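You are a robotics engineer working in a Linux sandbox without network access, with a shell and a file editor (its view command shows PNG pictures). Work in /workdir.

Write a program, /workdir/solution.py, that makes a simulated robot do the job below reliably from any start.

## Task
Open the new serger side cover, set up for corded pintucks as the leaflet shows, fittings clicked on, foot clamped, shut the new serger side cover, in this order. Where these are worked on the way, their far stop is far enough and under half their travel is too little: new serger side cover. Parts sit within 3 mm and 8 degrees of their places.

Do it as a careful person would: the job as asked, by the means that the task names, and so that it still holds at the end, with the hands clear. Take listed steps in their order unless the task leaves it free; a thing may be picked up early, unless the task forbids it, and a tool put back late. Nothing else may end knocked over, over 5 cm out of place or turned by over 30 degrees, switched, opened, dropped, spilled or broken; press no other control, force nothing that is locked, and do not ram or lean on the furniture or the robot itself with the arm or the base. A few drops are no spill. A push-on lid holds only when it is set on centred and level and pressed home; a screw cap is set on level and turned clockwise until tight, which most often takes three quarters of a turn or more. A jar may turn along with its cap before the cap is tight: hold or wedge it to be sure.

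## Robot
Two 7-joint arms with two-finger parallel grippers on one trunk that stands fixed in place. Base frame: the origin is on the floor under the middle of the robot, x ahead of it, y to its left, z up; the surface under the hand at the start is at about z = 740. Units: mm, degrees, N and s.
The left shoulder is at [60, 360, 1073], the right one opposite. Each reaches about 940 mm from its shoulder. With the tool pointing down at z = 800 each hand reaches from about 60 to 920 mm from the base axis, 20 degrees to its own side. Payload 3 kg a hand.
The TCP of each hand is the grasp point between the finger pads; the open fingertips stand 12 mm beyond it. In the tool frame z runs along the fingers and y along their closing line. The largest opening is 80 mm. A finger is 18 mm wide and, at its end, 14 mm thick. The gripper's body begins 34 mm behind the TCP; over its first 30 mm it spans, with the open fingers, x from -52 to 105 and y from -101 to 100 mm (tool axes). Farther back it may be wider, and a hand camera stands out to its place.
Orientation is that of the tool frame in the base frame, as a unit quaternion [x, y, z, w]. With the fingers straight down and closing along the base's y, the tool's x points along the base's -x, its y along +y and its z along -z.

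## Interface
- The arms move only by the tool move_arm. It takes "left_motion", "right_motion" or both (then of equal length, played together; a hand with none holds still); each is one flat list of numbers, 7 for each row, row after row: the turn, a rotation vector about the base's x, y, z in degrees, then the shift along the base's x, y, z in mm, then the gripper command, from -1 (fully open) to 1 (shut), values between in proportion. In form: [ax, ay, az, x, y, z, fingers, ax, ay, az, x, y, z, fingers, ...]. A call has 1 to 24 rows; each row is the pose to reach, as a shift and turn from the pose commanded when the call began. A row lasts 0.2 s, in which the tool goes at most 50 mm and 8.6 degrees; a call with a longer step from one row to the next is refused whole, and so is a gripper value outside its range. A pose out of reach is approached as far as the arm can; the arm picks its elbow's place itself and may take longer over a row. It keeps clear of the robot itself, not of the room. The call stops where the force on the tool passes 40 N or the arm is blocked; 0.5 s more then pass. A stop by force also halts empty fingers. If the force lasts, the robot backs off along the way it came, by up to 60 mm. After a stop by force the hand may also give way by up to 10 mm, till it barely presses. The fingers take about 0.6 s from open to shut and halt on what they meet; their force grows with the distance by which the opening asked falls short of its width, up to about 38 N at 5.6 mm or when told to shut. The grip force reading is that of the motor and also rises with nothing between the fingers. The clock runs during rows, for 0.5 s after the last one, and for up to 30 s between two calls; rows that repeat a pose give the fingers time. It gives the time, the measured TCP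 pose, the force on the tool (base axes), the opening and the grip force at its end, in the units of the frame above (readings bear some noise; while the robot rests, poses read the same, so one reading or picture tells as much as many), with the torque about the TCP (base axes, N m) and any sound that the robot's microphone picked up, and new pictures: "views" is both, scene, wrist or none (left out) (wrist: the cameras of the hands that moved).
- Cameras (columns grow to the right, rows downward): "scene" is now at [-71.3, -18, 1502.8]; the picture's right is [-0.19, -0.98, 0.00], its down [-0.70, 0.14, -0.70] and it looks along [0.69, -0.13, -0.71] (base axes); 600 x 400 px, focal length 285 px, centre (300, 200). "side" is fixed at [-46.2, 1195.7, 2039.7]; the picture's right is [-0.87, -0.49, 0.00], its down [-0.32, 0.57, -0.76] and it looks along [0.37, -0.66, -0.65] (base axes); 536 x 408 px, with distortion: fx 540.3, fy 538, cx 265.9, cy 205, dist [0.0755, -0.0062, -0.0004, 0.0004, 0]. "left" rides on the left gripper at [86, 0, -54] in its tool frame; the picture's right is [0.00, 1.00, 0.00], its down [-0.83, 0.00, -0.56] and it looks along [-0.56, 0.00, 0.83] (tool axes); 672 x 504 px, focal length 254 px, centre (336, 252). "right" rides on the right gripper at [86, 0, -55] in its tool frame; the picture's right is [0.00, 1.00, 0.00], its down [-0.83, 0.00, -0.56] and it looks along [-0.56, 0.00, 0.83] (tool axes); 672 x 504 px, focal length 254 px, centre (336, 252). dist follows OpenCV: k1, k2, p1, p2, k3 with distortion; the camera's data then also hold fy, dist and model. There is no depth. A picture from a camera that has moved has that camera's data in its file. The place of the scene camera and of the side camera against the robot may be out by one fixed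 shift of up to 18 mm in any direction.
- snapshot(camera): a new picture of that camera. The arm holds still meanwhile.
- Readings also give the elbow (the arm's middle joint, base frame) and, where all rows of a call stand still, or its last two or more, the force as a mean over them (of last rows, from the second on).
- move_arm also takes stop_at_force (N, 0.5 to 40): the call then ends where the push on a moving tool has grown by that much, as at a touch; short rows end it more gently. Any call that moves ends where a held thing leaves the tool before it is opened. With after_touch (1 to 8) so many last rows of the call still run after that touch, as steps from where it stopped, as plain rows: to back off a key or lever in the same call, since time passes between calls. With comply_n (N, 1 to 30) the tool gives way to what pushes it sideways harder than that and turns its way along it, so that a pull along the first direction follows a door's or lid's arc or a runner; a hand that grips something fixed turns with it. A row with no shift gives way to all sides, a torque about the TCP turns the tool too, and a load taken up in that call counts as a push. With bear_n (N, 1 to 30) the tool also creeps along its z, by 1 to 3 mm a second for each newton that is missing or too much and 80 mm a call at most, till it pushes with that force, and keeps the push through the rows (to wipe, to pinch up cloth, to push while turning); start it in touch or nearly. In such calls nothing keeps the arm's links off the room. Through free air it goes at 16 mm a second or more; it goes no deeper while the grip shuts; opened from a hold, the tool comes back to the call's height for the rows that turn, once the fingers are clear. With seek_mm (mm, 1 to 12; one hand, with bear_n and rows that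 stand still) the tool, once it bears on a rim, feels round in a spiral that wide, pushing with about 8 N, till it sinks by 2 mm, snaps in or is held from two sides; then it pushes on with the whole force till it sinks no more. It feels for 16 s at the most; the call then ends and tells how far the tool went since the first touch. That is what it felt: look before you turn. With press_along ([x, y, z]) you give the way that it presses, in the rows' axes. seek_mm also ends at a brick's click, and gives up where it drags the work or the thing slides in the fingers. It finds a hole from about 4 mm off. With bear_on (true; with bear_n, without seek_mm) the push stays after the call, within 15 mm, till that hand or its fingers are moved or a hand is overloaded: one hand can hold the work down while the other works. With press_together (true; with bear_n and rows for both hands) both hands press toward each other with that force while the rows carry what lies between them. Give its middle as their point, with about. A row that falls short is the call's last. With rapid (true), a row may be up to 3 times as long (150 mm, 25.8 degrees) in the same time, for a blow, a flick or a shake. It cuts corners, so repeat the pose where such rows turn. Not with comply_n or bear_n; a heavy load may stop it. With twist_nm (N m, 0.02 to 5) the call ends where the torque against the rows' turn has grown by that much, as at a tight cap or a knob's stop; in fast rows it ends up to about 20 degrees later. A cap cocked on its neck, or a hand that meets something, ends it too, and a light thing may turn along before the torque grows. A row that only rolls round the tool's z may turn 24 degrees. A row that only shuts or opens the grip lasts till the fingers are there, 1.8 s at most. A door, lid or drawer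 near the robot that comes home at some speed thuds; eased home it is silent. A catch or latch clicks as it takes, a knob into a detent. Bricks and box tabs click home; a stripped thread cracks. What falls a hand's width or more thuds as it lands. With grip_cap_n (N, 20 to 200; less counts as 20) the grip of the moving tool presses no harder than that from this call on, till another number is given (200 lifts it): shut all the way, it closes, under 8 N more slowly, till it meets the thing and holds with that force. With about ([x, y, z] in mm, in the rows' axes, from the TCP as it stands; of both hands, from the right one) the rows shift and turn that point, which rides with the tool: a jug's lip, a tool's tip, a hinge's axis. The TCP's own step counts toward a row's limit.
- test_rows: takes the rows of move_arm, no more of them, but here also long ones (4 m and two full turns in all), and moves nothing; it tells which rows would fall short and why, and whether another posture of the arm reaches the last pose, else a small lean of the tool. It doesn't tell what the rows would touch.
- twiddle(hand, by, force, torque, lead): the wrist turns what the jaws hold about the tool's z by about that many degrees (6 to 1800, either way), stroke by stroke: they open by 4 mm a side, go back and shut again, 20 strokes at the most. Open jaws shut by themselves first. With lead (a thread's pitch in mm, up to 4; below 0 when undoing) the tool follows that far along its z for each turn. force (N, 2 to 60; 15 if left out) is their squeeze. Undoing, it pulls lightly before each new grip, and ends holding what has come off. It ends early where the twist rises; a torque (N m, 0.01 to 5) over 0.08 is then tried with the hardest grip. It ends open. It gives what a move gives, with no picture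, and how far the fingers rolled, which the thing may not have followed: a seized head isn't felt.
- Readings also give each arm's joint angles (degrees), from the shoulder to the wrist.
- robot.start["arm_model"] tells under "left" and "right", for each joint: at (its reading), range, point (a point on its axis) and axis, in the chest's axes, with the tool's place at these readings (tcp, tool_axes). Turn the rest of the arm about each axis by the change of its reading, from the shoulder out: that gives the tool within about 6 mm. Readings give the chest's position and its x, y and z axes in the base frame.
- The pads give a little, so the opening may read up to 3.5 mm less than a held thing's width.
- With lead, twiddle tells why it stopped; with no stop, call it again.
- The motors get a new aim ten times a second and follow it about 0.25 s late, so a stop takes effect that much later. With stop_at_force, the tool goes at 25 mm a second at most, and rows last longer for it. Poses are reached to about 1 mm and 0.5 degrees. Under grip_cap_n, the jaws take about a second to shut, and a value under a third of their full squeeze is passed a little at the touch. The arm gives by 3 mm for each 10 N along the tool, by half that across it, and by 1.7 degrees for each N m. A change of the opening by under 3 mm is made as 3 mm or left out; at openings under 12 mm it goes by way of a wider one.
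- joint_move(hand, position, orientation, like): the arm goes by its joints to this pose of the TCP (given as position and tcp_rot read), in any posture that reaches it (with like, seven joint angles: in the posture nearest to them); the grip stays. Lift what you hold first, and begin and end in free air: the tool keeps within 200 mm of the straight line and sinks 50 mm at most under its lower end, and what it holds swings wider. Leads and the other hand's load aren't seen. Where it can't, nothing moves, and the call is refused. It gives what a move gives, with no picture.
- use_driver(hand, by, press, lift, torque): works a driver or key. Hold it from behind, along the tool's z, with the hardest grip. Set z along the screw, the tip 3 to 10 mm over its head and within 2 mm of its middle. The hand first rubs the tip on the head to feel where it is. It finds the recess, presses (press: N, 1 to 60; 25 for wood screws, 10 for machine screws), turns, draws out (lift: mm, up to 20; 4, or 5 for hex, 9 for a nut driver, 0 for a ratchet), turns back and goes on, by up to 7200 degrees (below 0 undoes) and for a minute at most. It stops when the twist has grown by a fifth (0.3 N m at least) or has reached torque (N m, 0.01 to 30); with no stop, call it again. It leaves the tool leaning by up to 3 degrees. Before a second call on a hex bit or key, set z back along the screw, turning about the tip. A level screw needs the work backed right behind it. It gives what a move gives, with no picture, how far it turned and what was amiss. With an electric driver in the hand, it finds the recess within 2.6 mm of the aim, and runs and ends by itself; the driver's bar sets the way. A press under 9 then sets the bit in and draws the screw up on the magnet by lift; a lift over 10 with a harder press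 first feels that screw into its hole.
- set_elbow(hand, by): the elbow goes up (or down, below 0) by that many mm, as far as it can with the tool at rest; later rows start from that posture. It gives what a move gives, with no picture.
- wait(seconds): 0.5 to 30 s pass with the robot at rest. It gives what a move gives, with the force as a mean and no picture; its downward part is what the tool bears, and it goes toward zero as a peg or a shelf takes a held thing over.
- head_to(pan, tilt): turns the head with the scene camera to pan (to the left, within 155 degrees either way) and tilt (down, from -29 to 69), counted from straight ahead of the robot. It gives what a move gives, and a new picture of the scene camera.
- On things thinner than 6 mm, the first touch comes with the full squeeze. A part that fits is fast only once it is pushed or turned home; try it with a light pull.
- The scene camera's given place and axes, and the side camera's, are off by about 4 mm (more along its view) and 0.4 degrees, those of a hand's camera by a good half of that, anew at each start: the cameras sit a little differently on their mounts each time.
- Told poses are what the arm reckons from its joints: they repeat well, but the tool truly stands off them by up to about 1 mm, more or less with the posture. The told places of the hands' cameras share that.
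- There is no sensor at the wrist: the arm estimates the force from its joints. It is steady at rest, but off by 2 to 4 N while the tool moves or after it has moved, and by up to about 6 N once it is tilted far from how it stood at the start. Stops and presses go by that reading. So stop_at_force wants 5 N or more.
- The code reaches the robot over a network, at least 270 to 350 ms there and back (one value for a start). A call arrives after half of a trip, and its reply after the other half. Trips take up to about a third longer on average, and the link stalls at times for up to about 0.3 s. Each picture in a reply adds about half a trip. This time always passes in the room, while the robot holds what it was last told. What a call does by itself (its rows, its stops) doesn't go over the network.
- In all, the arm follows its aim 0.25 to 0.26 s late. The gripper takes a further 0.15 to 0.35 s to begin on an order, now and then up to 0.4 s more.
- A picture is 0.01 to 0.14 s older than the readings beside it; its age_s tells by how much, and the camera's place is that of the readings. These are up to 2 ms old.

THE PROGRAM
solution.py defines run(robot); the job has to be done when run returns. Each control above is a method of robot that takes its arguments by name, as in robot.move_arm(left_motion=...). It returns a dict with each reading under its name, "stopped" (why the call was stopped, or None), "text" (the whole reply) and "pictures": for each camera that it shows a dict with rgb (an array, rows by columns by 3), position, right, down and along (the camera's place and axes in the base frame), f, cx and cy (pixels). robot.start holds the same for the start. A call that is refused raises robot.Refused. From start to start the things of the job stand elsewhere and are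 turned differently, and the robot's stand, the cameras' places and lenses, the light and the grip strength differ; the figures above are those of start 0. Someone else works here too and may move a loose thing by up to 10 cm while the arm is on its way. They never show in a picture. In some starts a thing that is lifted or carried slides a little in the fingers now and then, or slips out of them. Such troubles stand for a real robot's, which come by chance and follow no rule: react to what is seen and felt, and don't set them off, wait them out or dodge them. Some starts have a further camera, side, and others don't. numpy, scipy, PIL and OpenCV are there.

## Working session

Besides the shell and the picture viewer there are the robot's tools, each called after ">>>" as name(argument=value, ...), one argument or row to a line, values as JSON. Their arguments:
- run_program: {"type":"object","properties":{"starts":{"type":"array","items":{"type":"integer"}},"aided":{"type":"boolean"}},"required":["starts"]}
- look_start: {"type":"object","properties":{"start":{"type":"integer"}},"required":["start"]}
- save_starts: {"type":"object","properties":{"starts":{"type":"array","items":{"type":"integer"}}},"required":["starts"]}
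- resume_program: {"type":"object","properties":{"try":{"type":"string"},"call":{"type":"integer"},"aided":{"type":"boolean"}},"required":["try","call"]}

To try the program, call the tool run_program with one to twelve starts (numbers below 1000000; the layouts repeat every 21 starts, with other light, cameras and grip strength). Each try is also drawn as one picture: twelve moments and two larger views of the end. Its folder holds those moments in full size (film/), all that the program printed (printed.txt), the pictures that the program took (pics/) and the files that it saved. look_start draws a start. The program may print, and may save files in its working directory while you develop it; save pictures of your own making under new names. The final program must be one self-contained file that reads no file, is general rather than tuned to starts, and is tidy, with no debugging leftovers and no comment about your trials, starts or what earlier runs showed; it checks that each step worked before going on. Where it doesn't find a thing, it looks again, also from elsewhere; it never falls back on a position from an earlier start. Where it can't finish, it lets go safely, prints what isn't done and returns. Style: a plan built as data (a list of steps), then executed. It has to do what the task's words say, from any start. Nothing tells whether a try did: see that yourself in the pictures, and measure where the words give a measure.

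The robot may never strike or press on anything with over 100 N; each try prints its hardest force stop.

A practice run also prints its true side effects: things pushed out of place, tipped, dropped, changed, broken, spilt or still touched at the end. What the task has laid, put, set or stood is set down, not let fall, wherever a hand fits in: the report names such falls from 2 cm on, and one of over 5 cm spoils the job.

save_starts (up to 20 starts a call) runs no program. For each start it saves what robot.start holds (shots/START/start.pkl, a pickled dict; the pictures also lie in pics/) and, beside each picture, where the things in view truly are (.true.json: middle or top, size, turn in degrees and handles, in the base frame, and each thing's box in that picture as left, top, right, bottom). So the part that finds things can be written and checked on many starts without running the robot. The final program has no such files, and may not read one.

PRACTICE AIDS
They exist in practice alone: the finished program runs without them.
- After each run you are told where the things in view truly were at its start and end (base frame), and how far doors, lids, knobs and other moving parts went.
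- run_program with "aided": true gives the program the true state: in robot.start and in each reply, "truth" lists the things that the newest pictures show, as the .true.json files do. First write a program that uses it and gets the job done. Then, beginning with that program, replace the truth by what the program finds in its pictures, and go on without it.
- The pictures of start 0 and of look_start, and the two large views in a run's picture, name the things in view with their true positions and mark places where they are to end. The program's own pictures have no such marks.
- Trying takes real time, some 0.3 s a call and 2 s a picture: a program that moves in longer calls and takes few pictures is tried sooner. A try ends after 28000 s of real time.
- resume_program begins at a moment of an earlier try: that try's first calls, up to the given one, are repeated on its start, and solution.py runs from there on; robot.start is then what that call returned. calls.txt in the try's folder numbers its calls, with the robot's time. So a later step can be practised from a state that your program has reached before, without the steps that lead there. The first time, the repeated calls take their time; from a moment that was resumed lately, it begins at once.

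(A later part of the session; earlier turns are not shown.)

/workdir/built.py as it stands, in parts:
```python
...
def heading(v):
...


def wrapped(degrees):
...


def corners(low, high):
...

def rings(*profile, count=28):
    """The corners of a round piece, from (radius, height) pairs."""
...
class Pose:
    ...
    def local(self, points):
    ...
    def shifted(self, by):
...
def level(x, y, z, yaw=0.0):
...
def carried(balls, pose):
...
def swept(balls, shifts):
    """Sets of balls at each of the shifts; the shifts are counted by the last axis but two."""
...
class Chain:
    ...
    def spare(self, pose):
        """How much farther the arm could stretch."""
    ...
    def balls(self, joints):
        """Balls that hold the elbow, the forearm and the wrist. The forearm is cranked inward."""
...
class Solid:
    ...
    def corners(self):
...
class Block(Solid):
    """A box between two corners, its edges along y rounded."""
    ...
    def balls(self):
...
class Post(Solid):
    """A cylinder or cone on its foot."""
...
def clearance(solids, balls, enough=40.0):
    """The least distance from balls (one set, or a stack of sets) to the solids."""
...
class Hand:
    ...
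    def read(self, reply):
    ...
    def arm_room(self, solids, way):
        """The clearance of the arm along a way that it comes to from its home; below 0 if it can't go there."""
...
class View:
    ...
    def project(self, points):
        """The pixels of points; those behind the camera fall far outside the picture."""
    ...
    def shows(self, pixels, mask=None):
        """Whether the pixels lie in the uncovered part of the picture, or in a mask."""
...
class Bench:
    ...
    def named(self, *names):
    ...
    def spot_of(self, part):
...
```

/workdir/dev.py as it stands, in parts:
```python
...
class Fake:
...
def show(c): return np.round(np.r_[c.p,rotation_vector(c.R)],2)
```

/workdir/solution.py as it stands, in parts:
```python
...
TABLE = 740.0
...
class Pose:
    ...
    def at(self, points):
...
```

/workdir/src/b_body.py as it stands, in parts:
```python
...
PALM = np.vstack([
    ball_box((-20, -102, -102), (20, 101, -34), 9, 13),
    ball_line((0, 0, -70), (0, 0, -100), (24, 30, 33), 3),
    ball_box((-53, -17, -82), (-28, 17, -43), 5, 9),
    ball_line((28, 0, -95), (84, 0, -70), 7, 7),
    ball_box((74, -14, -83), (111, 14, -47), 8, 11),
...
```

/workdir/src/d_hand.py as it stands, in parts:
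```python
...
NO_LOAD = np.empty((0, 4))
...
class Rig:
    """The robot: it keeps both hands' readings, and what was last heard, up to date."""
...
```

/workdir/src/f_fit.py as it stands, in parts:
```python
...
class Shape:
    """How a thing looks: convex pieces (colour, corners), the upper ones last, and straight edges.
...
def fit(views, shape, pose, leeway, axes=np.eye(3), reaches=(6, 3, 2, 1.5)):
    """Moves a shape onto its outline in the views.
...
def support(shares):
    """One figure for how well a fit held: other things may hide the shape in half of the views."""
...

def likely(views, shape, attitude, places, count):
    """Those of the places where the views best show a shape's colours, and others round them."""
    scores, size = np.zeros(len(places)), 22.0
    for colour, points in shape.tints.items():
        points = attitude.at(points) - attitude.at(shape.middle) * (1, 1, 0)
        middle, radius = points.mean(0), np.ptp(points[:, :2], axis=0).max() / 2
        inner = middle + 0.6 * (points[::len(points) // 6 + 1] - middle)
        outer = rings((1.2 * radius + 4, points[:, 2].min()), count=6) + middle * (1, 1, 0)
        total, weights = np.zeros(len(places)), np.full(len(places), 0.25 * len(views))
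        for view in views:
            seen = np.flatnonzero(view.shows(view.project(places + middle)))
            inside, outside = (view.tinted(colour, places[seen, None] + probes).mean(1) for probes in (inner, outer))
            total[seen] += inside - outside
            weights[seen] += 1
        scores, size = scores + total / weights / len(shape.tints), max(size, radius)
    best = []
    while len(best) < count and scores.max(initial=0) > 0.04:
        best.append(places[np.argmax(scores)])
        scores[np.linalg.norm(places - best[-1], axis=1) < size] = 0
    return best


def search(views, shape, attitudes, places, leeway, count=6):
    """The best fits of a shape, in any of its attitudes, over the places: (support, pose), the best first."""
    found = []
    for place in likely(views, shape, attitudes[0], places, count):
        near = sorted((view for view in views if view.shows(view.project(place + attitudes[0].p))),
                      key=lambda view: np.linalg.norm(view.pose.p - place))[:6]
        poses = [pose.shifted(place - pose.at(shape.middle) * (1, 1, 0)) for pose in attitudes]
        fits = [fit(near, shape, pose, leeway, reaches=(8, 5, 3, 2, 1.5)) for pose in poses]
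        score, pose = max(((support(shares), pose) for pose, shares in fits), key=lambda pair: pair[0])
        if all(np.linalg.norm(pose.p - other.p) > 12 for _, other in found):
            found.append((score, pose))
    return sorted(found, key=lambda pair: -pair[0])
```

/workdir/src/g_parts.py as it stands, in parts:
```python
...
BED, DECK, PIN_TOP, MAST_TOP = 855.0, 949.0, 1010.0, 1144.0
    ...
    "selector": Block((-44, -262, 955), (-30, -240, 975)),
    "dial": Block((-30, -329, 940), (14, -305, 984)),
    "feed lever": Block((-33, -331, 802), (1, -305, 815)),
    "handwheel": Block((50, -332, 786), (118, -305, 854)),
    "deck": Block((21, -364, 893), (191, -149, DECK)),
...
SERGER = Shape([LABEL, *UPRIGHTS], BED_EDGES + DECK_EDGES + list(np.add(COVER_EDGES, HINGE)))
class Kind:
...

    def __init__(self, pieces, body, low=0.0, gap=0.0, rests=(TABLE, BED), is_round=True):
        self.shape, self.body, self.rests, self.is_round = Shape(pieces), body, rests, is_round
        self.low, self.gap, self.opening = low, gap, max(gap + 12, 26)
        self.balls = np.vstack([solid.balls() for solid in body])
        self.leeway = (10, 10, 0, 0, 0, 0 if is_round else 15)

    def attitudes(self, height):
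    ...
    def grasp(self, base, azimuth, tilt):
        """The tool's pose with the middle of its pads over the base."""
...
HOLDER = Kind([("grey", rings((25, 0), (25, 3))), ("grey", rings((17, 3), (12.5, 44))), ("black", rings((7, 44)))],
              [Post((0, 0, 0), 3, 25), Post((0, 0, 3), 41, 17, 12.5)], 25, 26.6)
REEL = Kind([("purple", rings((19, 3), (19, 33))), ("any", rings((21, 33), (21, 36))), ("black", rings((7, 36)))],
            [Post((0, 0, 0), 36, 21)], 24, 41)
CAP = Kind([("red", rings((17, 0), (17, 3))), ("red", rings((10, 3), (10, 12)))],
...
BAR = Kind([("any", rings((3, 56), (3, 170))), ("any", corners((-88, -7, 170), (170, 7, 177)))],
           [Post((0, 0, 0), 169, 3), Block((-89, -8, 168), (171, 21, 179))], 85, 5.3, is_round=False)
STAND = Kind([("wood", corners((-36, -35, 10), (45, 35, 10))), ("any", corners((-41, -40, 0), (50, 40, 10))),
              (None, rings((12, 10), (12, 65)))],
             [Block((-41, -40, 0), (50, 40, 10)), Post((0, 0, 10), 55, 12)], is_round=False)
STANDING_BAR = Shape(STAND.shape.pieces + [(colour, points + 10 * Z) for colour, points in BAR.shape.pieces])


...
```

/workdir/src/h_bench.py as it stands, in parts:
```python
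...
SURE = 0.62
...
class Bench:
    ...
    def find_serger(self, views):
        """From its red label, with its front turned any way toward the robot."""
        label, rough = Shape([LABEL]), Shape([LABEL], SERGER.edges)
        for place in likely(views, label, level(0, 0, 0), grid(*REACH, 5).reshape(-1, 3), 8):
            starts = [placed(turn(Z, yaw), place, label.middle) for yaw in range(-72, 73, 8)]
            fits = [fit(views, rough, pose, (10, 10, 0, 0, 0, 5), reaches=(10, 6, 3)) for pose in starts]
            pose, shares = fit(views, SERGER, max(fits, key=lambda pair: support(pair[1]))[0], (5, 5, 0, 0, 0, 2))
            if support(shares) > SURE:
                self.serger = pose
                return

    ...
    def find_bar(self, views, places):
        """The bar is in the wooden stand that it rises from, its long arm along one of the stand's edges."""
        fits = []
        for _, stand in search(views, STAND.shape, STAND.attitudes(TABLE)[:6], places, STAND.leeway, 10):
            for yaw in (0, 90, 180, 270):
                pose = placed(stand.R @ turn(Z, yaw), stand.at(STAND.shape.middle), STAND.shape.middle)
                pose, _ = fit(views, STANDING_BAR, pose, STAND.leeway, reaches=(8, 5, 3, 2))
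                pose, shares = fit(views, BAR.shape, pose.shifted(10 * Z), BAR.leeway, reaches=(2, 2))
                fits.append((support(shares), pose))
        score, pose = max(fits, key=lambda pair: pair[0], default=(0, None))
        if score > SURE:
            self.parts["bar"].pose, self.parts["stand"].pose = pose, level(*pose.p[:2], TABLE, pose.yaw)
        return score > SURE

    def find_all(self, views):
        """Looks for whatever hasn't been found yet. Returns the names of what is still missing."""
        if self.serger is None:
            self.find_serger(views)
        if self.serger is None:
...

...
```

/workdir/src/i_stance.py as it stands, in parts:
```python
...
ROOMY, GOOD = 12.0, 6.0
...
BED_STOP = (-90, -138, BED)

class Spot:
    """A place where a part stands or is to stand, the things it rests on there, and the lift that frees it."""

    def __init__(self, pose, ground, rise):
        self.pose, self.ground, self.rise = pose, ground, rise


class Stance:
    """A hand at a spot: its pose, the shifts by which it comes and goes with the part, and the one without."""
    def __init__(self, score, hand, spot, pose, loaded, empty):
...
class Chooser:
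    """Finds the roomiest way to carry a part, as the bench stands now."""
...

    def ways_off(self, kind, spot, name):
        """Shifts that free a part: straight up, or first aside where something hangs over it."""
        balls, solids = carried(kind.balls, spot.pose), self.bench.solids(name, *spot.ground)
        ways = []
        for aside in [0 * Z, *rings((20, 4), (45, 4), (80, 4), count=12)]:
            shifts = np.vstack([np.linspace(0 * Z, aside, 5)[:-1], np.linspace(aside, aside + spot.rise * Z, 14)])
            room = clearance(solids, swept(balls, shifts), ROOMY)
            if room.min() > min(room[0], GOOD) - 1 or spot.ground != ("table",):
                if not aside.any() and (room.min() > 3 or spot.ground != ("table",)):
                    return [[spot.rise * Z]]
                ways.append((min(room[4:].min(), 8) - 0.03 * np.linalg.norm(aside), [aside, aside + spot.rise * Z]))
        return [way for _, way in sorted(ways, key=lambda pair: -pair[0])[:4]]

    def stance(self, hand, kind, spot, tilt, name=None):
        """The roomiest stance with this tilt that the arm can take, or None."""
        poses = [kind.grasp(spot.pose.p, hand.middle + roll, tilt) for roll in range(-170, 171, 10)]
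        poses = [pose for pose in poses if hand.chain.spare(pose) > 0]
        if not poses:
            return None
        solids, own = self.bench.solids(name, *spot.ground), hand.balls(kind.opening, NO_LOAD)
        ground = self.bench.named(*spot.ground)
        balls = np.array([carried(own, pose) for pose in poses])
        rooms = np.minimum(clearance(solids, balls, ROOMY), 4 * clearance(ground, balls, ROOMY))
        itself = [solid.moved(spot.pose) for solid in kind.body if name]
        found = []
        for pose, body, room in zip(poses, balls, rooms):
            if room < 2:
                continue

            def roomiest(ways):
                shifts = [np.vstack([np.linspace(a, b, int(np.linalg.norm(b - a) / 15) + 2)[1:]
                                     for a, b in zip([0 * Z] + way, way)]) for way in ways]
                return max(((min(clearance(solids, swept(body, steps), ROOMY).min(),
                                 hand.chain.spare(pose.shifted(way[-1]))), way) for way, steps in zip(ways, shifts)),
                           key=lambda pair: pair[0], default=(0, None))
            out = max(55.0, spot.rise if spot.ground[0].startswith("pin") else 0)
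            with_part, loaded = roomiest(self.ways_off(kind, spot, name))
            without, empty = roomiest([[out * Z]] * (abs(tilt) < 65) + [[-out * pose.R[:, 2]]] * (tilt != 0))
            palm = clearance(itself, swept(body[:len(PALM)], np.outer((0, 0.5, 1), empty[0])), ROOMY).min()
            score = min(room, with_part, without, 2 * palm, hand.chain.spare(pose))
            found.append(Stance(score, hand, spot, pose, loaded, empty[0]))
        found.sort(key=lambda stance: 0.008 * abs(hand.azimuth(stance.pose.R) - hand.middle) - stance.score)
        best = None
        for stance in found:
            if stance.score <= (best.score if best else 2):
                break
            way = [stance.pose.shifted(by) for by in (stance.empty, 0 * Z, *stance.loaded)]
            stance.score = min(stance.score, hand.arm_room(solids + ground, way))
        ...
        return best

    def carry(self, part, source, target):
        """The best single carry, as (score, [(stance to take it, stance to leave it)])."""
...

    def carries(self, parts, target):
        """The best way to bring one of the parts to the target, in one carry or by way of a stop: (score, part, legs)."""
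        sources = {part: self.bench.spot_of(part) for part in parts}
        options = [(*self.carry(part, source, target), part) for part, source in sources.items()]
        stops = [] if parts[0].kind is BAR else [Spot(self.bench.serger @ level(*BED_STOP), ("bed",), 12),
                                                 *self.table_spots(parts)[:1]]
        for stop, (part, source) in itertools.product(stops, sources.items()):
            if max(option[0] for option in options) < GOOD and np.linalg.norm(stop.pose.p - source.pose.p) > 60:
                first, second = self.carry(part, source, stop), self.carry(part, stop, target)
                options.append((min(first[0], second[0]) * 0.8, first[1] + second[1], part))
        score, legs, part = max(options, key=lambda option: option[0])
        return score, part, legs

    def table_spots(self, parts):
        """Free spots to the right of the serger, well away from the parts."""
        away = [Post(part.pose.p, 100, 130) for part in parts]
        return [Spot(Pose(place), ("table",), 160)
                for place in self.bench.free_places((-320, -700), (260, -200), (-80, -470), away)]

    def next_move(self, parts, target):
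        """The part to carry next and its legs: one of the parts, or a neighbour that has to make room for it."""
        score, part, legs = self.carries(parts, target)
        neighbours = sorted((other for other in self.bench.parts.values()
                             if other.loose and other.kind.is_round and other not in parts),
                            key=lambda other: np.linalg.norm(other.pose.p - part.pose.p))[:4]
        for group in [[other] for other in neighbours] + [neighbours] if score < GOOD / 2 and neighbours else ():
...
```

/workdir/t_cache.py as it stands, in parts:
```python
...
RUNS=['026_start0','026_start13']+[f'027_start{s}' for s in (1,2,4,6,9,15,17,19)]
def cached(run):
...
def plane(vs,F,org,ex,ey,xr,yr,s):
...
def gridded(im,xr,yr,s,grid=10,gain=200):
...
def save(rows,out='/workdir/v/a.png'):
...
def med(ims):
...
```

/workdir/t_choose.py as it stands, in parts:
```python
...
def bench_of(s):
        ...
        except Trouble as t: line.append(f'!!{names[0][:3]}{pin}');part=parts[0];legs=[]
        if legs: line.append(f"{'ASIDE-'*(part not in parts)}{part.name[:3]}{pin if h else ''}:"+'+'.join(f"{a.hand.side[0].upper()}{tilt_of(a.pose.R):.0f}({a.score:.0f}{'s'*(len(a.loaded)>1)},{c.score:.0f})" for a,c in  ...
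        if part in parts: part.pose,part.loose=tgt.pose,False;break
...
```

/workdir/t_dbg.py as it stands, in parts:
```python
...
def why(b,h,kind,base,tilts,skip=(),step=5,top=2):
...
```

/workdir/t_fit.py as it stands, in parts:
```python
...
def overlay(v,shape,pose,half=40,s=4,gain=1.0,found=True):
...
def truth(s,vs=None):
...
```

```bash
cd /workdir && export OMP_NUM_THREADS=1 && python - <<'EOF'
def sub(p,old,new,count=1):
    s=open(p).read();assert old in s,(p,old);open(p,'w').write(s.replace(old,new,count))
p='src/g_parts.py'
sub(p,'(14, -305, 984))','(14, -305, 984), 21)')
sub(p,'(118, -305, 854))','(118, -305, 854), 33)')
sub(p,'17, 12.5)], 25, 26.6)','17, 12.5)], 30, 25.5)')
p='src/i_stance.py'
s=open(p).read()
a=s.index('    def stance(self');b=s.index('    def carry(self')
s=s[:a]+'''    def stance(self, hand, kind, spot, tilt, name=None):
        """The roomiest stance with this tilt that the arm can take, or None. A name says that the part is there."""
        rolls = sorted(range(-170, 171, 5), key=abs)
        poses = [kind.grasp(spot.pose.p, hand.middle + roll, tilt) for roll in rolls]
        poses = [pose for pose in poses if hand.chain.spare(pose) > 2]
        if not poses:
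            return None
        solids, ground = self.bench.solids(name, *spot.ground), self.bench.named(*spot.ground)
        own = hand.balls(kind.opening, NO_LOAD)
        bodies = np.array([carried(own, pose) for pose in poses])
        bounds = np.min([clearance(solids, bodies, ROOMY), 4 * clearance(ground, bodies, ROOMY),
                         [hand.chain.spare(pose) for pose in poses]], axis=0)
        out, best, least = 55.0 if spot.rise > 100 else max(55.0, spot.rise), None, 2.0
        for k in np.argsort(-bounds.round(), kind="stable"):
            if bounds[k] < least + 0.5:
                break
            pose = poses[k]

            def room(way):
                shifts = np.vstack([np.linspace(a, b, int(np.linalg.norm(b - a) / 15) + 2)[1:]
                                    for a, b in zip([0 * Z, *way], way)])
                return min(clearance(solids, swept(bodies[k], shifts), ROOMY).min(),
                           hand.chain.spare(pose.shifted(way[-1])))
            loaded = max(self.ways_off(kind, spot, name), key=room, default=None)
            empty = max([[out * Z]] * (abs(tilt) < 65) + [[-out * pose.R[:, 2]]] * (tilt != 0), key=room)
            palm = clearance(self.bench.named(name), swept(bodies[k, :len(PALM)], np.outer((0, 0.5, 1), empty[0])))
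            score = min(bounds[k], room(loaded), room(empty), 2 * palm.min()) if loaded else 0
            if score > least:
                score = min(score, hand.arm_room(solids + ground, [pose.shifted(by) for by in (*empty, 0 * Z, *loaded)]))
            if score > least:
                best, least = Stance(score, hand, spot, pose, loaded, empty[0]), score
        return best

'''+s[b:]
s=s.replace('''    def __init__(self, pose, ground, rise):
        self.pose, self.ground, self.rise = pose, ground, rise
''','''    def __init__(self, pose, ground, rise, short=0.0):
        self.pose, self.ground, self.rise, self.short = pose, ground, rise, short

    def raised(self, by):
        """The same for a part that slides down the last bit by itself, where no hand fits in."""
        return Spot(self.pose.shifted(by * Z), self.ground, self.rise - by, by)
''')
a=s.index('    def carries(self');b=s.index('    def table_spots')
s=s[:a]+'''    def carries(self, parts, target):
        """The best way to bring one of the parts to the target, in one carry or by way of a stop: (score, part, legs)."""
        sources = {part: self.bench.spot_of(part) for part in parts}
        targets, stops = [target], [None]
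        if parts[0].kind is not BAR:
            stops += [Spot(self.bench.serger @ level(*BED_STOP), ("bed",), 12), *self.table_spots(parts)[:1]]
        if parts[0].kind is HOLDER:
            targets += [target.raised(8), target.raised(17)]
        best = (0.0, parts[0], [])
        for goal, stop, (part, source) in itertools.product(targets, stops, sources.items()):
            if best[0] >= GOOD and part is parts[0]:
                break
            if stop is None:
                score, legs = self.carry(part, source, goal)
            elif np.linalg.norm(stop.pose.p - source.pose.p) > 60:
                last = self.carry(part, stop, goal)
                first = self.carry(part, source, stop) if 0.85 * last[0] > best[0] else (0, [])
                score, legs = 0.85 * min(first[0], last[0]), first[1] + last[1]
            else:
                continue
            if score > best[0]:
                best = score, part, legs
        return best

'''+s[b:]
open(p,'w').write(s)
sub('t_choose.py','''{c.score:.0f})" for a,c in legs)''','''{c.score:.0f}){'^%d'%c.spot.short if c.spot.short else ''}" for a,c in legs)''')
EOF
python -c "import dev"; (python t_choose.py 0 2 3 4 6 8 > v/c1.txt 2>&1 & python t_choose.py 9 13 17 18 19 > v/c2.txt 2>&1; wait); cat v/c1.txt v/c2.txt
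cat > t_dbg2.py <<'EOF'
from t_dbg import *
s=6;rig=Rig(Fake(s));b=bench_of(s);b.cover=55
for k in (1,2,3): b.parts[f'holder {k}'].pose=None
b.parts['orange cone'].pose=b.parts['yellow cone'].pose=None
p=b.parts['blue cone'];print(b.serger.local(p.pose.p),b.serger.local(b.parts['bar'].pose.p),b.parts['bar'].pose.yaw)
print(Chooser(b,[rig.right]).ways_off(p.kind,b.spot_of(p),p.name))
why(b,rig.right,p.kind,p.pose.p,(0,20,30,40,50,60,70,-30,-50,-60,-70,-80),(p.name,),top=1)
rig,vs,s=cached('027_start6');T=dict(truth(s,vs));B=T['stand']
near=sorted((v for v in vs if v.shows(v.project(B.at((0,0,100))))),key=lambda v:np.linalg.norm(v.pose.p-B.p))[:6]
G=pickle.load(open('v/bench_6.pkl','rb')).parts['stand'].pose
save([[overlay(v,STANDING_BAR,P,100,2) for v in near[:4]] for P in (B,G)]);print(show(B),show(G))
EOF
python t_dbg2.py
```

```text
0 hol1:R10 hol0:R0 ASIDE-blu2:R0 hol2:R-60(10s,12) yel1:R0 ora0:R0 blu2:R0 ree3:R-60(12,8) cap3:R10(12,11) bar:R-78 20s
2 hol1:R20+L40(12,10)^8 hol0:R-10 hol2:R30(12,9) yel1:R-60 ora0:R20 blu2:R30 ree3:R-60(12,8) cap3:R10(12,11) bar:R-86 6s
3 hol1:R10 hol0:R0 hol2:R10 yel1:R0 ora0:R0 blu2:R30 ree3:R40(12s,12)+R-60(12,8) cap3:R10(12,11) bar:R-78 5s
4 hol1:R10 hol0:R0 ASIDE-blu2:R0(11,12) hol2:R-60(10s,12) yel1:R0 ora0:R0(11,12) blu2:R0 ree3:R40+R60(12,8) cap3:R10(12,11) bar:R78 22s
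6 hol1:R10 hol0:R0 hol2:R10 yel1:R0 ora0:R0 !!blu2 ree3:R-50(4,7) cap3:R30 bar:R78 24s
8 hol1:R10 hol0:R0 hol2:R10 yel1:R0 ora0:R20 blu2:R20 ree3:R-50(12,7) cap3:R10(12,11) bar:R78 6s
9 hol1:L30 hol0:R10(12,11) hol2:R-50(7s,12) yel1:R50(12,11) ora0:R10 blu2:R20 ree3:R-60(12,8) cap3:R10(12,11) bar:R78 14s
13 hol1:R20+L40(12,10)^17 hol0:R20(10,12)+L20(12,10) hol2:R40(12,11)^17 yel1:R10+L50 ora0:R-50 blu2:R50(12s,12) ree3:R-50(12,7) cap3:R10(12,11) bar:R-86 7s
17 hol1:R30(12,8)^8 hol0:R-10 hol2:R40^17 yel1:R50 ora0:R20 blu2:R60(10,12) ree3:R30(12,6) cap3:R10(12,11) bar:R78 5s
18 hol1:L20 hol0:R-10 hol2:R30 yel1:R50(12,11) ora0:R10 blu2:R40(9s,12) ree3:R-60(12,8) cap3:R10(12,11) bar:R78 10s
19 hol1:R10 hol0:R0 ASIDE-blu2:R10 hol2:R40 yel1:R0 ora0:R0 blu2:R10 ree3:R30(10,12)+R-60(12,8) cap3:R10(12,11) bar:R-78 23s
[  42.83994542 -392.34935217  740.        ] [ 119.52243614 -524.4319535   750.        ] -14.999999999999996
[[array([20.,  0.,  4.]), array([ 20.,   0., 164.])], [array([-10.        , -17.32050808,   4.        ]), array([-10.        , -17.32050808, 164.        ])], [array([-3.6739404e-15, -2.0000000e+01,  4.0000000e+00]), array([-3.6739404e-15, -2.0000000e+01,  1.6400000e+02])], [array([ 10.        , -17.32050808,   4.        ]), array([ 10.        , -17.32050808, 164.        ])]]
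  right 40 [(np.float64(50.0), [('bar', 2), ('pillar', 6)], 30)]
  right 50 [(np.float64(55.0), [('bar', 12), ('pillar', 16)], 36)]
  right 60 [(np.float64(60.0), [('bar', 24), ('table', 26)], 36)]
  right 70 [(np.float64(90.0), [('table', 9), ('bar', 13)], 36)]
  right -50 [(np.float64(230.0), [('deck', 4), ('pillar', 9)], -1)]
  right -60 [(np.float64(-105.0), [('deck', 16), ('bar', 18)], 36)]
  right -70 [(np.float64(-105.0), [('deck', 33), ('bar', 35)], 36)]
  right -80 [(np.float64(-105.0), [('bar', 35), ('stand', 35)], 36)]
[ 809.68 -481.93  740.      0.      0.    -15.  ] [ 803.46 -478.3   740.      0.      0.    -15.57]
```

View /workdir/v/a.png

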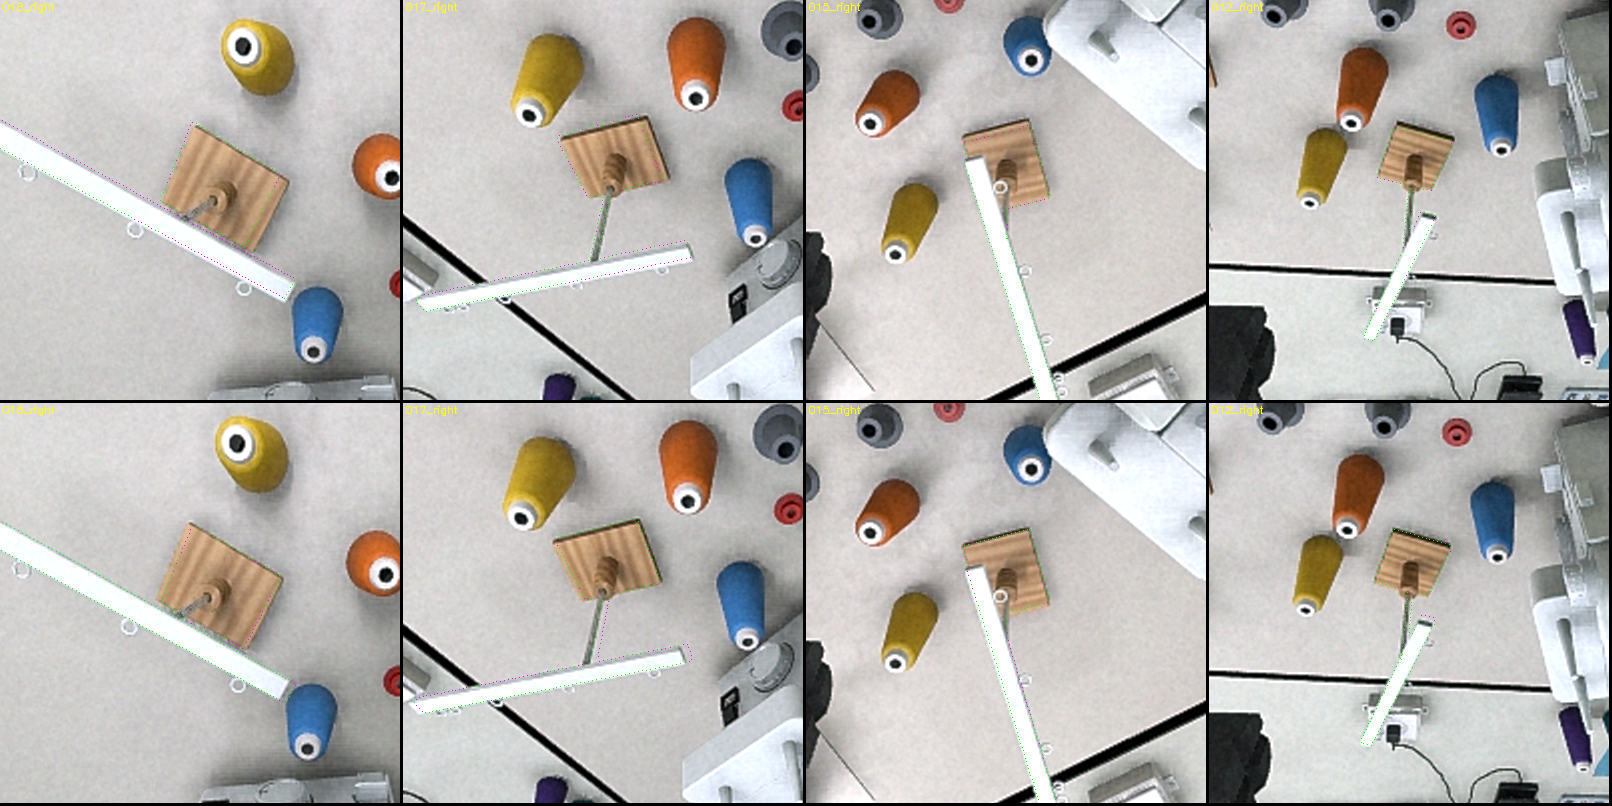

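```bash
cd /workdir && export OMP_NUM_THREADS=1 && cat > t_dbg2.py <<'EOF'
from t_fit import *
r=[]
for run in RUNS:
    rig,vs,s=cached(run);B=dict(truth(s,vs))['stand']
    r.append(gridded(med(plane(vs[5:],B,(0,0,10),(1,0,0),(0,1,0),(-65,65),(-55,55),2)),(-65,65),(-55,55),2,grid=20))
save([r[:5],r[5:]])
EOF
python t_dbg2.py
```

```text
(no output)
```

View /workdir/v/a.png

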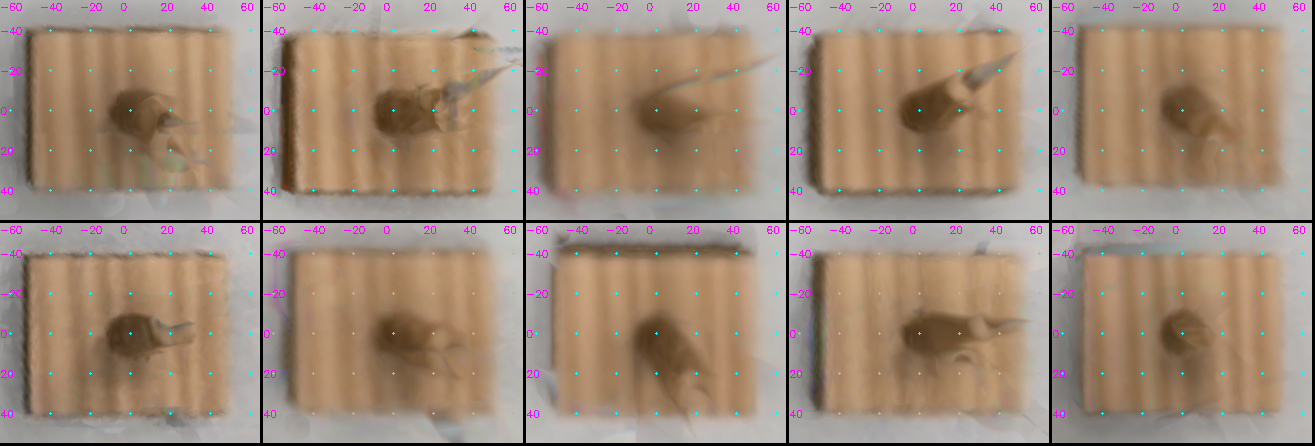

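```bash
cd /workdir && export OMP_NUM_THREADS=1 && python - <<'EOF'
def sub(p,old,new,count=1):
    s=open(p).read();assert old in s,(p,old);open(p,'w').write(s.replace(old,new,count))
p='src/g_parts.py'
sub(p,'corners((-36, -35, 10), (45, 35, 10))), ("any", corners((-41, -40, 0), (50, 40, 10)))','corners((-45, -35, 10), (45, 35, 10))), ("any", corners((-50, -40, 0), (50, 40, 10)))')
sub(p,'Block((-41, -40, 0), (50, 40, 10))','Block((-50, -40, 0), (50, 40, 10))')
sub(p,'''STANDING_BAR = Shape(STAND.shape.pieces + [(colour, points + 10 * Z) for colour, points in BAR.shape.pieces])
''','')
sub(p,'[Post((0, 0, 0), 36, 21)], 24, 41)','[Post((0, 0, 0), 36, 21)], 26, 41)')
p='src/f_fit.py'
sub(p,'''def likely(''','''def best_fit(views, shape, starts, leeway, **options):
    """The best of the fits from several starts: (support, pose)."""
    pose, shares = max((fit(views, shape, start, leeway, **options) for start in starts),
                       key=lambda pair: sum(pair[1]) / (len(pair[1]) + 0.2))
    return support(shares), pose


def likely(''')
sub(p,'''        fits = [fit(near, shape, pose, leeway, reaches=(8, 5, 3, 2, 1.5)) for pose in poses]
        score, pose = max(((support(shares), pose) for pose, shares in fits), key=lambda pair: pair[0])
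''','''        score, pose = best_fit(near, shape, poses, leeway, reaches=(8, 5, 3, 2, 1.5))
''')
p='src/h_bench.py'
sub(p,'''            fits = [fit(views, rough, pose, (10, 10, 0, 0, 0, 5), reaches=(10, 6, 3)) for pose in starts]
            pose, shares = fit(views, SERGER, max(fits, key=lambda pair: support(pair[1]))[0], (5, 5, 0, 0, 0, 2))
''','''            _, pose = best_fit(views, rough, starts, (10, 10, 0, 0, 0, 5), reaches=(10, 6, 3))
            pose, shares = fit(views, SERGER, pose, (5, 5, 0, 0, 0, 2))
''')
s=open(p).read()
a=s.index('        fits = []\n        for _, stand');b=s.index('    def find_all')
s=s[:a]+'''        for _, stand in search(views, STAND.shape, STAND.attitudes(TABLE)[:6], places, STAND.leeway, 10):
            starts = [stand @ level(0, 0, 10, yaw) for yaw in (0, 180)]
            score, pose = best_fit(views, BAR.shape, starts, BAR.leeway, reaches=(4, 3, 2, 2))
            if score > SURE:
                self.parts["bar"].pose, self.parts["stand"].pose = pose, stand
                return True
        return False

'''+s[b:]
s=s.replace("its long arm along one of the stand's edges","its arms along the stand's length")
open(p,'w').write(s)
sub('src/g_parts.py','''    def __init__(self, pieces, body, low=0.0, gap=0.0, rests=(TABLE, BED), is_round=True):''','''    def __init__(self, pieces, body, low=0.0, gap=0.0, rests=(TABLE, BED), is_round=True, leeway=None):''')
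sub('src/g_parts.py','self.leeway = (10, 10, 0, 0, 0, 0 if is_round else 15)','self.leeway = leeway or (10, 10, 0, 0, 0, 0 if is_round else 15)')
sub('src/g_parts.py','85, 5.3, is_round=False)','85, 5.3,\n           is_round=False, leeway=(1, 1, 0, 0.5, 0.5, 3))')
p='src/i_stance.py'
s=open(p).read()
a=s.index('    def ways_off(self');b=s.index('    def stance(self')
s=s[:a]+'''    def ways_off(self, kind, spot, name):
        """Rows of shifts that free a part, the plainest first: straight up, or first aside along the table."""
        if spot.ground != ("table",):
            return [[spot.rise * Z]]
        balls, solids = carried(kind.balls, spot.pose), self.bench.solids(name, *spot.ground)
        ways = []
        for aside in [0 * Z, *rings((20, 4), (45, 4), (80, 4), (130, 4), count=12)]:
            way = [aside, aside + spot.rise * Z][not aside.any():]
            room = clearance(solids, swept(balls, shifts_along(way)), ROOMY)
            if room.min() > min(room[0], GOOD) - 1:
                ways.append((min(room[-8:].min(), GOOD) - 0.03 * np.linalg.norm(aside), way))
        return [way for _, way in sorted(ways, key=lambda pair: -pair[0])]

'''+s[b:]
a=s.index('            pose = poses[k]\n');b=s.index('            palm = clearance')
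s=s[:a]+'''            pose, back = poses[k], -poses[k].R[:, 2]

            def roomiest(ways):
                found = (0.0, None)
                for way in ways:
                    room = min(clearance(solids, swept(bodies[k], shifts_along(way)), ROOMY).min(), bounds[k],
                               hand.chain.spare(pose.shifted(way[-1])))
                    found = (room, way) if room > found[0] else found
                    if room > bounds[k] - 2:
                        break
                return found
            without, empty = roomiest([[out * Z]] * (abs(tilt) < 65) + [[out * back]] * (tilt != 0))
            if without <= least:
                continue
            ways = self.ways_off(kind, spot, name)
            with_part, loaded = roomiest(ways[:4] + [way for way in ways[4:] if tilt and
                                                     abs(wrapped(heading(way[0]) - heading(back))) < 25])
'''+s[b:]
s=s.replace("score = min(bounds[k], room(loaded), room(empty), 2 * palm.min()) if loaded else 0","score = min(with_part, without, 2 * palm.min())")
s=s.replace('''class Spot:''','''def shifts_along(way):
    """Shifts at short steps from none through those of the way."""
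    return np.vstack([np.linspace(a, b, int(np.linalg.norm(b - a) / 15) + 2) for a, b in zip([0 * Z, *way], way)])


class Spot:''')
open(p,'w').write(s)
EOF
python -c "import dev";(python t_bench.py 0 13 1 2 4 | cut -c1-140 & python t_bench.py 6 9 15 17 19 | cut -c1-140; wait); (python t_choose.py 0 1 2 3 4 5 6 7 8 9 10 > v/c1.txt 2>&1 & python t_choose.py 11 12 13 14 15 16 17 18 19 20 > v/c2.txt 2>&1; wait); cat v/c1.txt v/c2.txt
```

```text
6 [] [-1.   0.3] 20.01 gui 1.5/-1 100, foo 1.6/0 99, ree 1.3 89, cap 1.4 98, bar 1.1/1 88, sta 1.9/-180 84, hol 0.9 100, hol 1.8 99, hol 1.7
9 [] [-0.5 -0.1] 19.98 gui 1.5/-1 100, foo 1.4/-1 93, ree 0.3 89, cap 0.3 100, bar 0.4/-0 86, sta 0.4/0 89, hol 0.9 100, hol 0.3 99, hol 0.3
15 [] [0.1 0.9] 19.97 gui 1.2/-2 100, foo 1.0/0 96, ree 0.8 89, cap 1.2 100, bar 1.0/-1 94, sta 1.9/-180 96, hol 0.8 100, hol 1.2 99, hol 0.
17 [] [ 0.3 -0.3] 19.92 gui 1.6/-1 100, foo 1.2/1 92, ree 1.1 85, cap 1.6 95, bar 1.9/0 88, sta 1.8/0 88, hol 1.3 100, hol 1.1 100, hol 1.0 
19 [] [ 0.3 -0.3] 20.03 gui 1.0/-1 100, foo 0.2/0 98, ree 1.2 83, cap 0.7 100, bar 0.3/0 89, sta 0.6/-0 87, hol 1.3 100, hol 0.5 100, hol 1.
0 [] [ 0.2 -0.2] 19.94 gui 0.2/-3 100, foo 0.4/0 94, ree 0.6 92, cap 1.3 100, bar 2.0/1 85, sta 0.3/0 85, hol 0.6 100, hol 0.8 99, hol 1.3 8
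13 [] [-0.1  0.6] 20.04 gui 0.6/2 99, foo 0.7/-1 93, ree 0.5 88, cap 0.7 100, bar 2.3/-0 95, sta 2.0/-1 90, hol 0.6 99, hol 0.7 100, hol 0.9
1 [] [-0.8  0.6] 20.07 gui 1.1/0 100, foo 0.5/0 97, ree 1.2 87, cap 0.3 95, bar 1.8/0 88, sta 2.2/0 92, hol 1.4 98, hol 1.3 100, hol 0.8 93,
2 ['foot'] [0.  0.4] 20.05 gui 1.0/0 100, ree 1.0 90, cap 0.4 100, bar 0.6/-0 95, sta 0.9/-0 96, hol 0.3 100, hol 0.3 98, hol 0.4 98, ora 0.
4 [] [ 0.3 -1.2] 19.89 gui 1.1/0 100, foo 1.0/-0 98, ree 1.4 88, cap 2.6 100, bar 2.2/-0 90, sta 2.1/-0 95, hol 1.3 100, hol 1.6 99, hol 1.8
0 hol1:R10 hol0:R0 ASIDE-blu2:R0 hol2:R-60(10s,12) yel1:R0 ora0:R0 blu2:R0 ree3:R-60(12,9) cap3:R10(12,11) bar:R-78 16s
1 hol1:R10 hol0:R0 hol2:R10 yel1:R0 ora0:R30(12s,12) blu2:R40(12s,12) ree3:R-60(12,9) cap3:R10(12,11) bar:R78(8,12) 8s
2 hol1:R20+L40(12,10)^8 hol0:R-10 hol2:R30(12,9) yel1:R-60 ora0:R20(12s,12) blu2:R30 ree3:R-60(12,9) cap3:R10(12,11) bar:R-86 5s
3 hol1:R10 hol0:R0 hol2:R10 yel1:R0 ora0:R0 blu2:R30 ree3:R40(12s,12)+R-60(12,9) cap3:R10(12,11) bar:R-78 4s
4 hol1:R10 hol0:R0 ASIDE-blu2:R0(11,12) hol2:R-60(10s,12) yel1:R0 ora0:R0(11,12) blu2:R0 ree3:R30(12s,12)+R60(12,9) cap3:R10(12,11) bar:R78 20s
5 hol1:R10 hol0:R0 hol2:R10 yel1:R0 ora0:R0 blu2:R20 ree3:R-60(12,9) cap3:R10(12,11) bar:R-78 4s
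6 hol1:R10 hol0:R0 hol2:R10 yel1:R0 ora0:R0 blu2:R50(12s,12) ree3:R-50(10s,8) cap3:R30 bar:R78 6s
7 hol1:R10 hol0:R0 hol2:R-10(11,12) yel1:R0 ora0:R0 blu2:R40(12s,12) ree3:R-60(12,9) cap3:R10(12,11) bar:R-78 7s
8 hol1:R10 hol0:R0 hol2:R10 yel1:R0 ora0:R20(12s,12) blu2:R20 ree3:R-50(12,8) cap3:R10(12,11) bar:R78 6s
9 hol1:L30 hol0:R10(12,11) hol2:R-50(7s,12) yel1:R50(12,11) ora0:R10 blu2:R20 ree3:R-60(12,9) cap3:R10(12,11) bar:R78 12s
10 hol1:R10 hol0:R0 hol2:R10 yel1:R0 ora0:R0 blu2:R0 ree3:R-60(12s,9) cap3:R10(12,11) bar:R78 4s
11 hol1:R10 hol0:R0 hol2:R40(12s,12) yel1:R0 ora0:R0 blu2:R-10(11s,12) ree3:R-60(12,9) cap3:R10(12,11) bar:R78 5s
12 hol1:R10 hol0:R0 hol2:R10 yel1:R0 ora0:R0 blu2:R20(11s,12) ree3:R-50(12,8) cap3:R10(12,11) bar:R-78 3s
13 hol1:R20+L40(12,11)^17 hol0:R20(10,12)+L20(12,10) hol2:R40(12,11)^17 yel1:R10+L50 ora0:R-50 blu2:R50(12s,12) ree3:R-50(12,8) cap3:R10(12,11) bar:R-86 7s
14 hol1:L30 hol0:R-10 hol2:R30 yel1:R50(12,11) ora0:R10 blu2:R20(11s,12) ree3:R-60(12,9) cap3:R10(12,11) bar:R78 7s
15 hol1:L20 hol0:L0 hol2:R10 yel1:R50(12,11) ora0:R10 blu2:R20(12s,12) ree3:R-60(12s,9) cap3:R10(12,11) bar:R78 5s
16 hol1:R10 hol0:R0 hol2:R10 yel1:R0 ora0:R0 blu2:R20 ree3:R-60(12s,9) cap3:R10(12,11) bar:R78 4s
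17 hol1:R30(12,8)^8 hol0:R-10 hol2:R40^17 yel1:R50 ora0:R20 blu2:R40(12s,11) ree3:R10(12,6) cap3:R10(12,11) bar:R78 4s
18 hol1:L20 hol0:R-10 hol2:R30 yel1:R50(12,11) ora0:R10 blu2:R40(9s,12) ree3:R-60(12,9) cap3:R10(12,11) bar:R78 9s
19 hol1:R10 hol0:R0 ASIDE-blu2:R10 hol2:R30(12s,12) yel1:R0 ora0:R0 blu2:R10 ree3:R-60(12s,9) cap3:R10(12,11) bar:R-78 18s
20 hol1:R10 hol0:R0 hol2:R20(11,12) yel1:R0 ora0:R0 blu2:R0 ree3:R-60(12s,9) cap3:R10(12,11) bar:R78 5s
```

```bash
cd /workdir
for r in 009 010 011; do echo == $r; grep -E "^(lever|over|before|off)" runs/${r}_start0/printed.txt | cut -c1-190; done | head -40; echo; grep -E "^(touch|down|push|at tab|grip|corner|\[)" runs/018_start0/printed.txt runs/019_start0/printed.txt | cut -d: -f2- | cut -c1-120
```

```text
== 009
off t 138.7 [-73.0, -70.8, 885.8] F [2.8, 0.5, -1.4] gap 28.1 [] [(' tuck foot', [-28.8, -70.4, 859.0], -71.0, 0)]
== 010
off t 138.4 [-73.1, -70.4, 885.7] F [2.0, -1.0, -1.1] gap 28.1 [] [(' tuck foot', [-28.8, -70.4, 859.0], -71.0, 0)]
before t 150.1 [-32.0, 76.6, 943.2] F [0.9, -0.0, 1.6] gap 0.0 [] [(' tuck foot', [-28.8, -70.4, 859.0], -71.0, 0), ('foot lever', [-15.8, 35.5, 912.0], 0.0, None)]
over t 152.3 [-32.3, 46.6, 937.3] F [0.8, -0.5, 1.2] gap 0.0 [] [(' tuck foot', [-28.8, -70.4, 859.0], -71.0, 0), ('foot lever', [-15.8, 35.5, 912.0], 0.0, None)]
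== 011
off t 138.4 [-73.1, -70.4, 885.7] F [2.0, -1.0, -1.1] gap 28.1 [] [(' tuck foot', [-28.8, -70.4, 859.0], -71.0, 0)]
before t 150.2 [-32.4, 77.6, 943.2] F [1.0, -0.5, 2.4] gap 0.0 [] [(' tuck foot', [-28.8, -70.4, 859.0], -71.0, 0), ('foot lever', [-15.8, 35.5, 912.0], 0.0, None)]
over t 152.4 [-31.9, 46.6, 936.9] F [0.6, -0.4, 1.2] gap 0.0 [] [(' tuck foot', [-28.8, -70.4, 859.0], -71.0, 0), ('foot lever', [-15.8, 35.5, 912.0], 0.0, None)]
lever 0 t 158.8 [-32.1, 46.8, 931.0] F [-0.0, -0.6, 2.4] gap 0.0 [] [('foot lever', [-15.8, 35.5, 912.0], 0.0, None)]
lever 10 t 161.2 [-32.5, 46.7, 928.0] F [-1.4, -0.0, 5.4] gap 0.0 [] [('foot lever', [-15.8, 35.5, 910.0], 5.0, None)]
lever 20 t 163.5 [-31.0, 46.4, 923.5] F [-0.4, -1.0, 1.4] gap 0.0 [] [('foot lever', [-13.6, 35.8, 904.0], 32.2, None)]
lever 30 t 166.0 [-29.5, 46.8, 920.1] F [0.5, -0.9, 1.5] gap 0.0 [] [('foot lever', [-12.6, 35.5, 903.0], 33.7, None)]
lever 40 t 168.4 [-26.9, 47.0, 916.4] F [0.2, 0.3, 2.0] gap 0.0 ['heard: click'] [('foot lever', [-10.4, 35.7, 900.0], 49.4, None)]
lever 50 t 170.8 [-25.7, 47.5, 914.8] F [-4.1, 1.0, 5.7] gap 0.0 [] [('foot lever', [-10.4, 35.7, 900.0], 50.0, None)]
lever 60 t 173.2 [-24.7, 47.6, 913.7] F [-10.1, 3.2, 11.8] gap 0.0 [] [('foot lever', [-10.4, 35.7, 900.0], 50.0, None)]
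off t 176.2 [-20.5, 87.2, 919.6] F [0.7, -0.9, 1.8] gap 0.0 [] [('foot lever', [-10.4, 35.7, 900.0], 50.0, None)]

touch t 219.8 [-9.9, 260.5, 761.2] F [0.8, -1.7, 1.1] gap 14.1 ["stopped in row 8 (left hand): the force on the tool cha
corner 6.378730620882266
grip t 223.2 [-10.1, 259.7, 761.7] F [0.1, -2.2, 2.7] gap 9.5 [] [('tuck guide', [-9.6, 263.1, 748.0], -90.0, 1)]
down 5 t 236.0 [-74.3, -71.2, 875.1] F [1.0, -0.8, 0.1] gap 9.5 [] [('tuck guide', [-74.6, -67.6, 861.0], -70.0, 1)]
down 3 t 237.7 [-74.3, -70.9, 872.8] F [0.1, 0.4, 0.4] gap 9.5 [] [('tuck guide', [-74.3, -66.6, 859.0], -70.0, 1)]
down 1 t 239.3 [-74.4, -70.8, 871.5] F [1.0, -0.7, 1.9] gap 9.5 [] [('tuck guide', [-74.3, -66.6, 857.0], -70.0, 1)]
down -1 t 241.1 [-74.5, -70.9, 871.3] F [1.0, 0.1, 7.5] gap 9.5 [] [('tuck guide', [-74.3, -66.6, 857.0], -70.0, 1)]
down -3 t 242.7 [-74.4, -70.9, 871.2] F [0.7, 0.9, 12.2] gap 9.5 [] [('tuck guide', [-74.3, -66.6, 857.0], -70.0, 1)]
touch t 252.9 [-71.5, -71.2, 879.8] F [1.4, -1.1, 0.6] gap 0.0 ["stopped in row 7 (left hand): the force on the tool cha
[-73.8031568  -71.25346904 864.98107513]
down 0 t 254.6 [-71.5, -71.3, 879.6] F [1.4, -0.5, 4.3] gap 0.0 [] [('tuck guide', [-74.3, -66.6, 857.0], -70.0, 0)]
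down 1 t 256.3 [-71.4, -71.4, 879.4] F [1.1, 0.3, 8.9] gap 0.0 [] [('tuck guide', [-74.3, -66.6, 857.0], -70.0, 1)]
down 2 t 258.0 [-71.1, -71.4, 879.2] F [1.1, 0.8, 13.2] gap 0.0 [] [('tuck guide', [-74.3, -66.6, 857.0], -70.0, 2)]
down 3 t 259.6 [-70.9, -71.5, 878.2] F [0.2, 2.1, 14.0] gap 0.0 ['heard: snap'] [('tuck guide', [-74.3, -66.6, 856.0], -
at tab t 276.5 [-29.5, 81.4, 797.2] F [0.5, -0.8, 1.8] gap 55.9 [] [('side cover', [-50.5, 28.0, 806.0], 55.0, None)]
grip t 278.9 [-30.1, 81.4, 797.2] F [-2.3, 0.4, 2.2] gap 39.9 [] 
push 30 t 282.5 [-30.1, 57.0, 822.3] F [-1.6, 3.3, -0.2] gap 39.9 [] [('side cover', [-50.1, 5.5, 813.0], 30.6, None)]
push 10 t 286.2 [-30.1, 29.2, 834.0] F [-2.4, 1.1, 1.1] gap 39.9 [] [('side cover', [-50.1, -14.8, 812.0], 9.7, None)]
push 4 t 288.4 [-30.1, 21.0, 835.3] F [-1.8, 1.9, 2.1] gap 39.9 [] [('side cover', [-49.9, -20.1, 810.0], 3.8, None)]
push 2 t 290.3 [-30.1, 15.5, 836.2] F [-0.3, -4.0, -0.1] gap 39.9 ['heard: click'] [('side cover', [-50.0, -23.3, 809.0]
```

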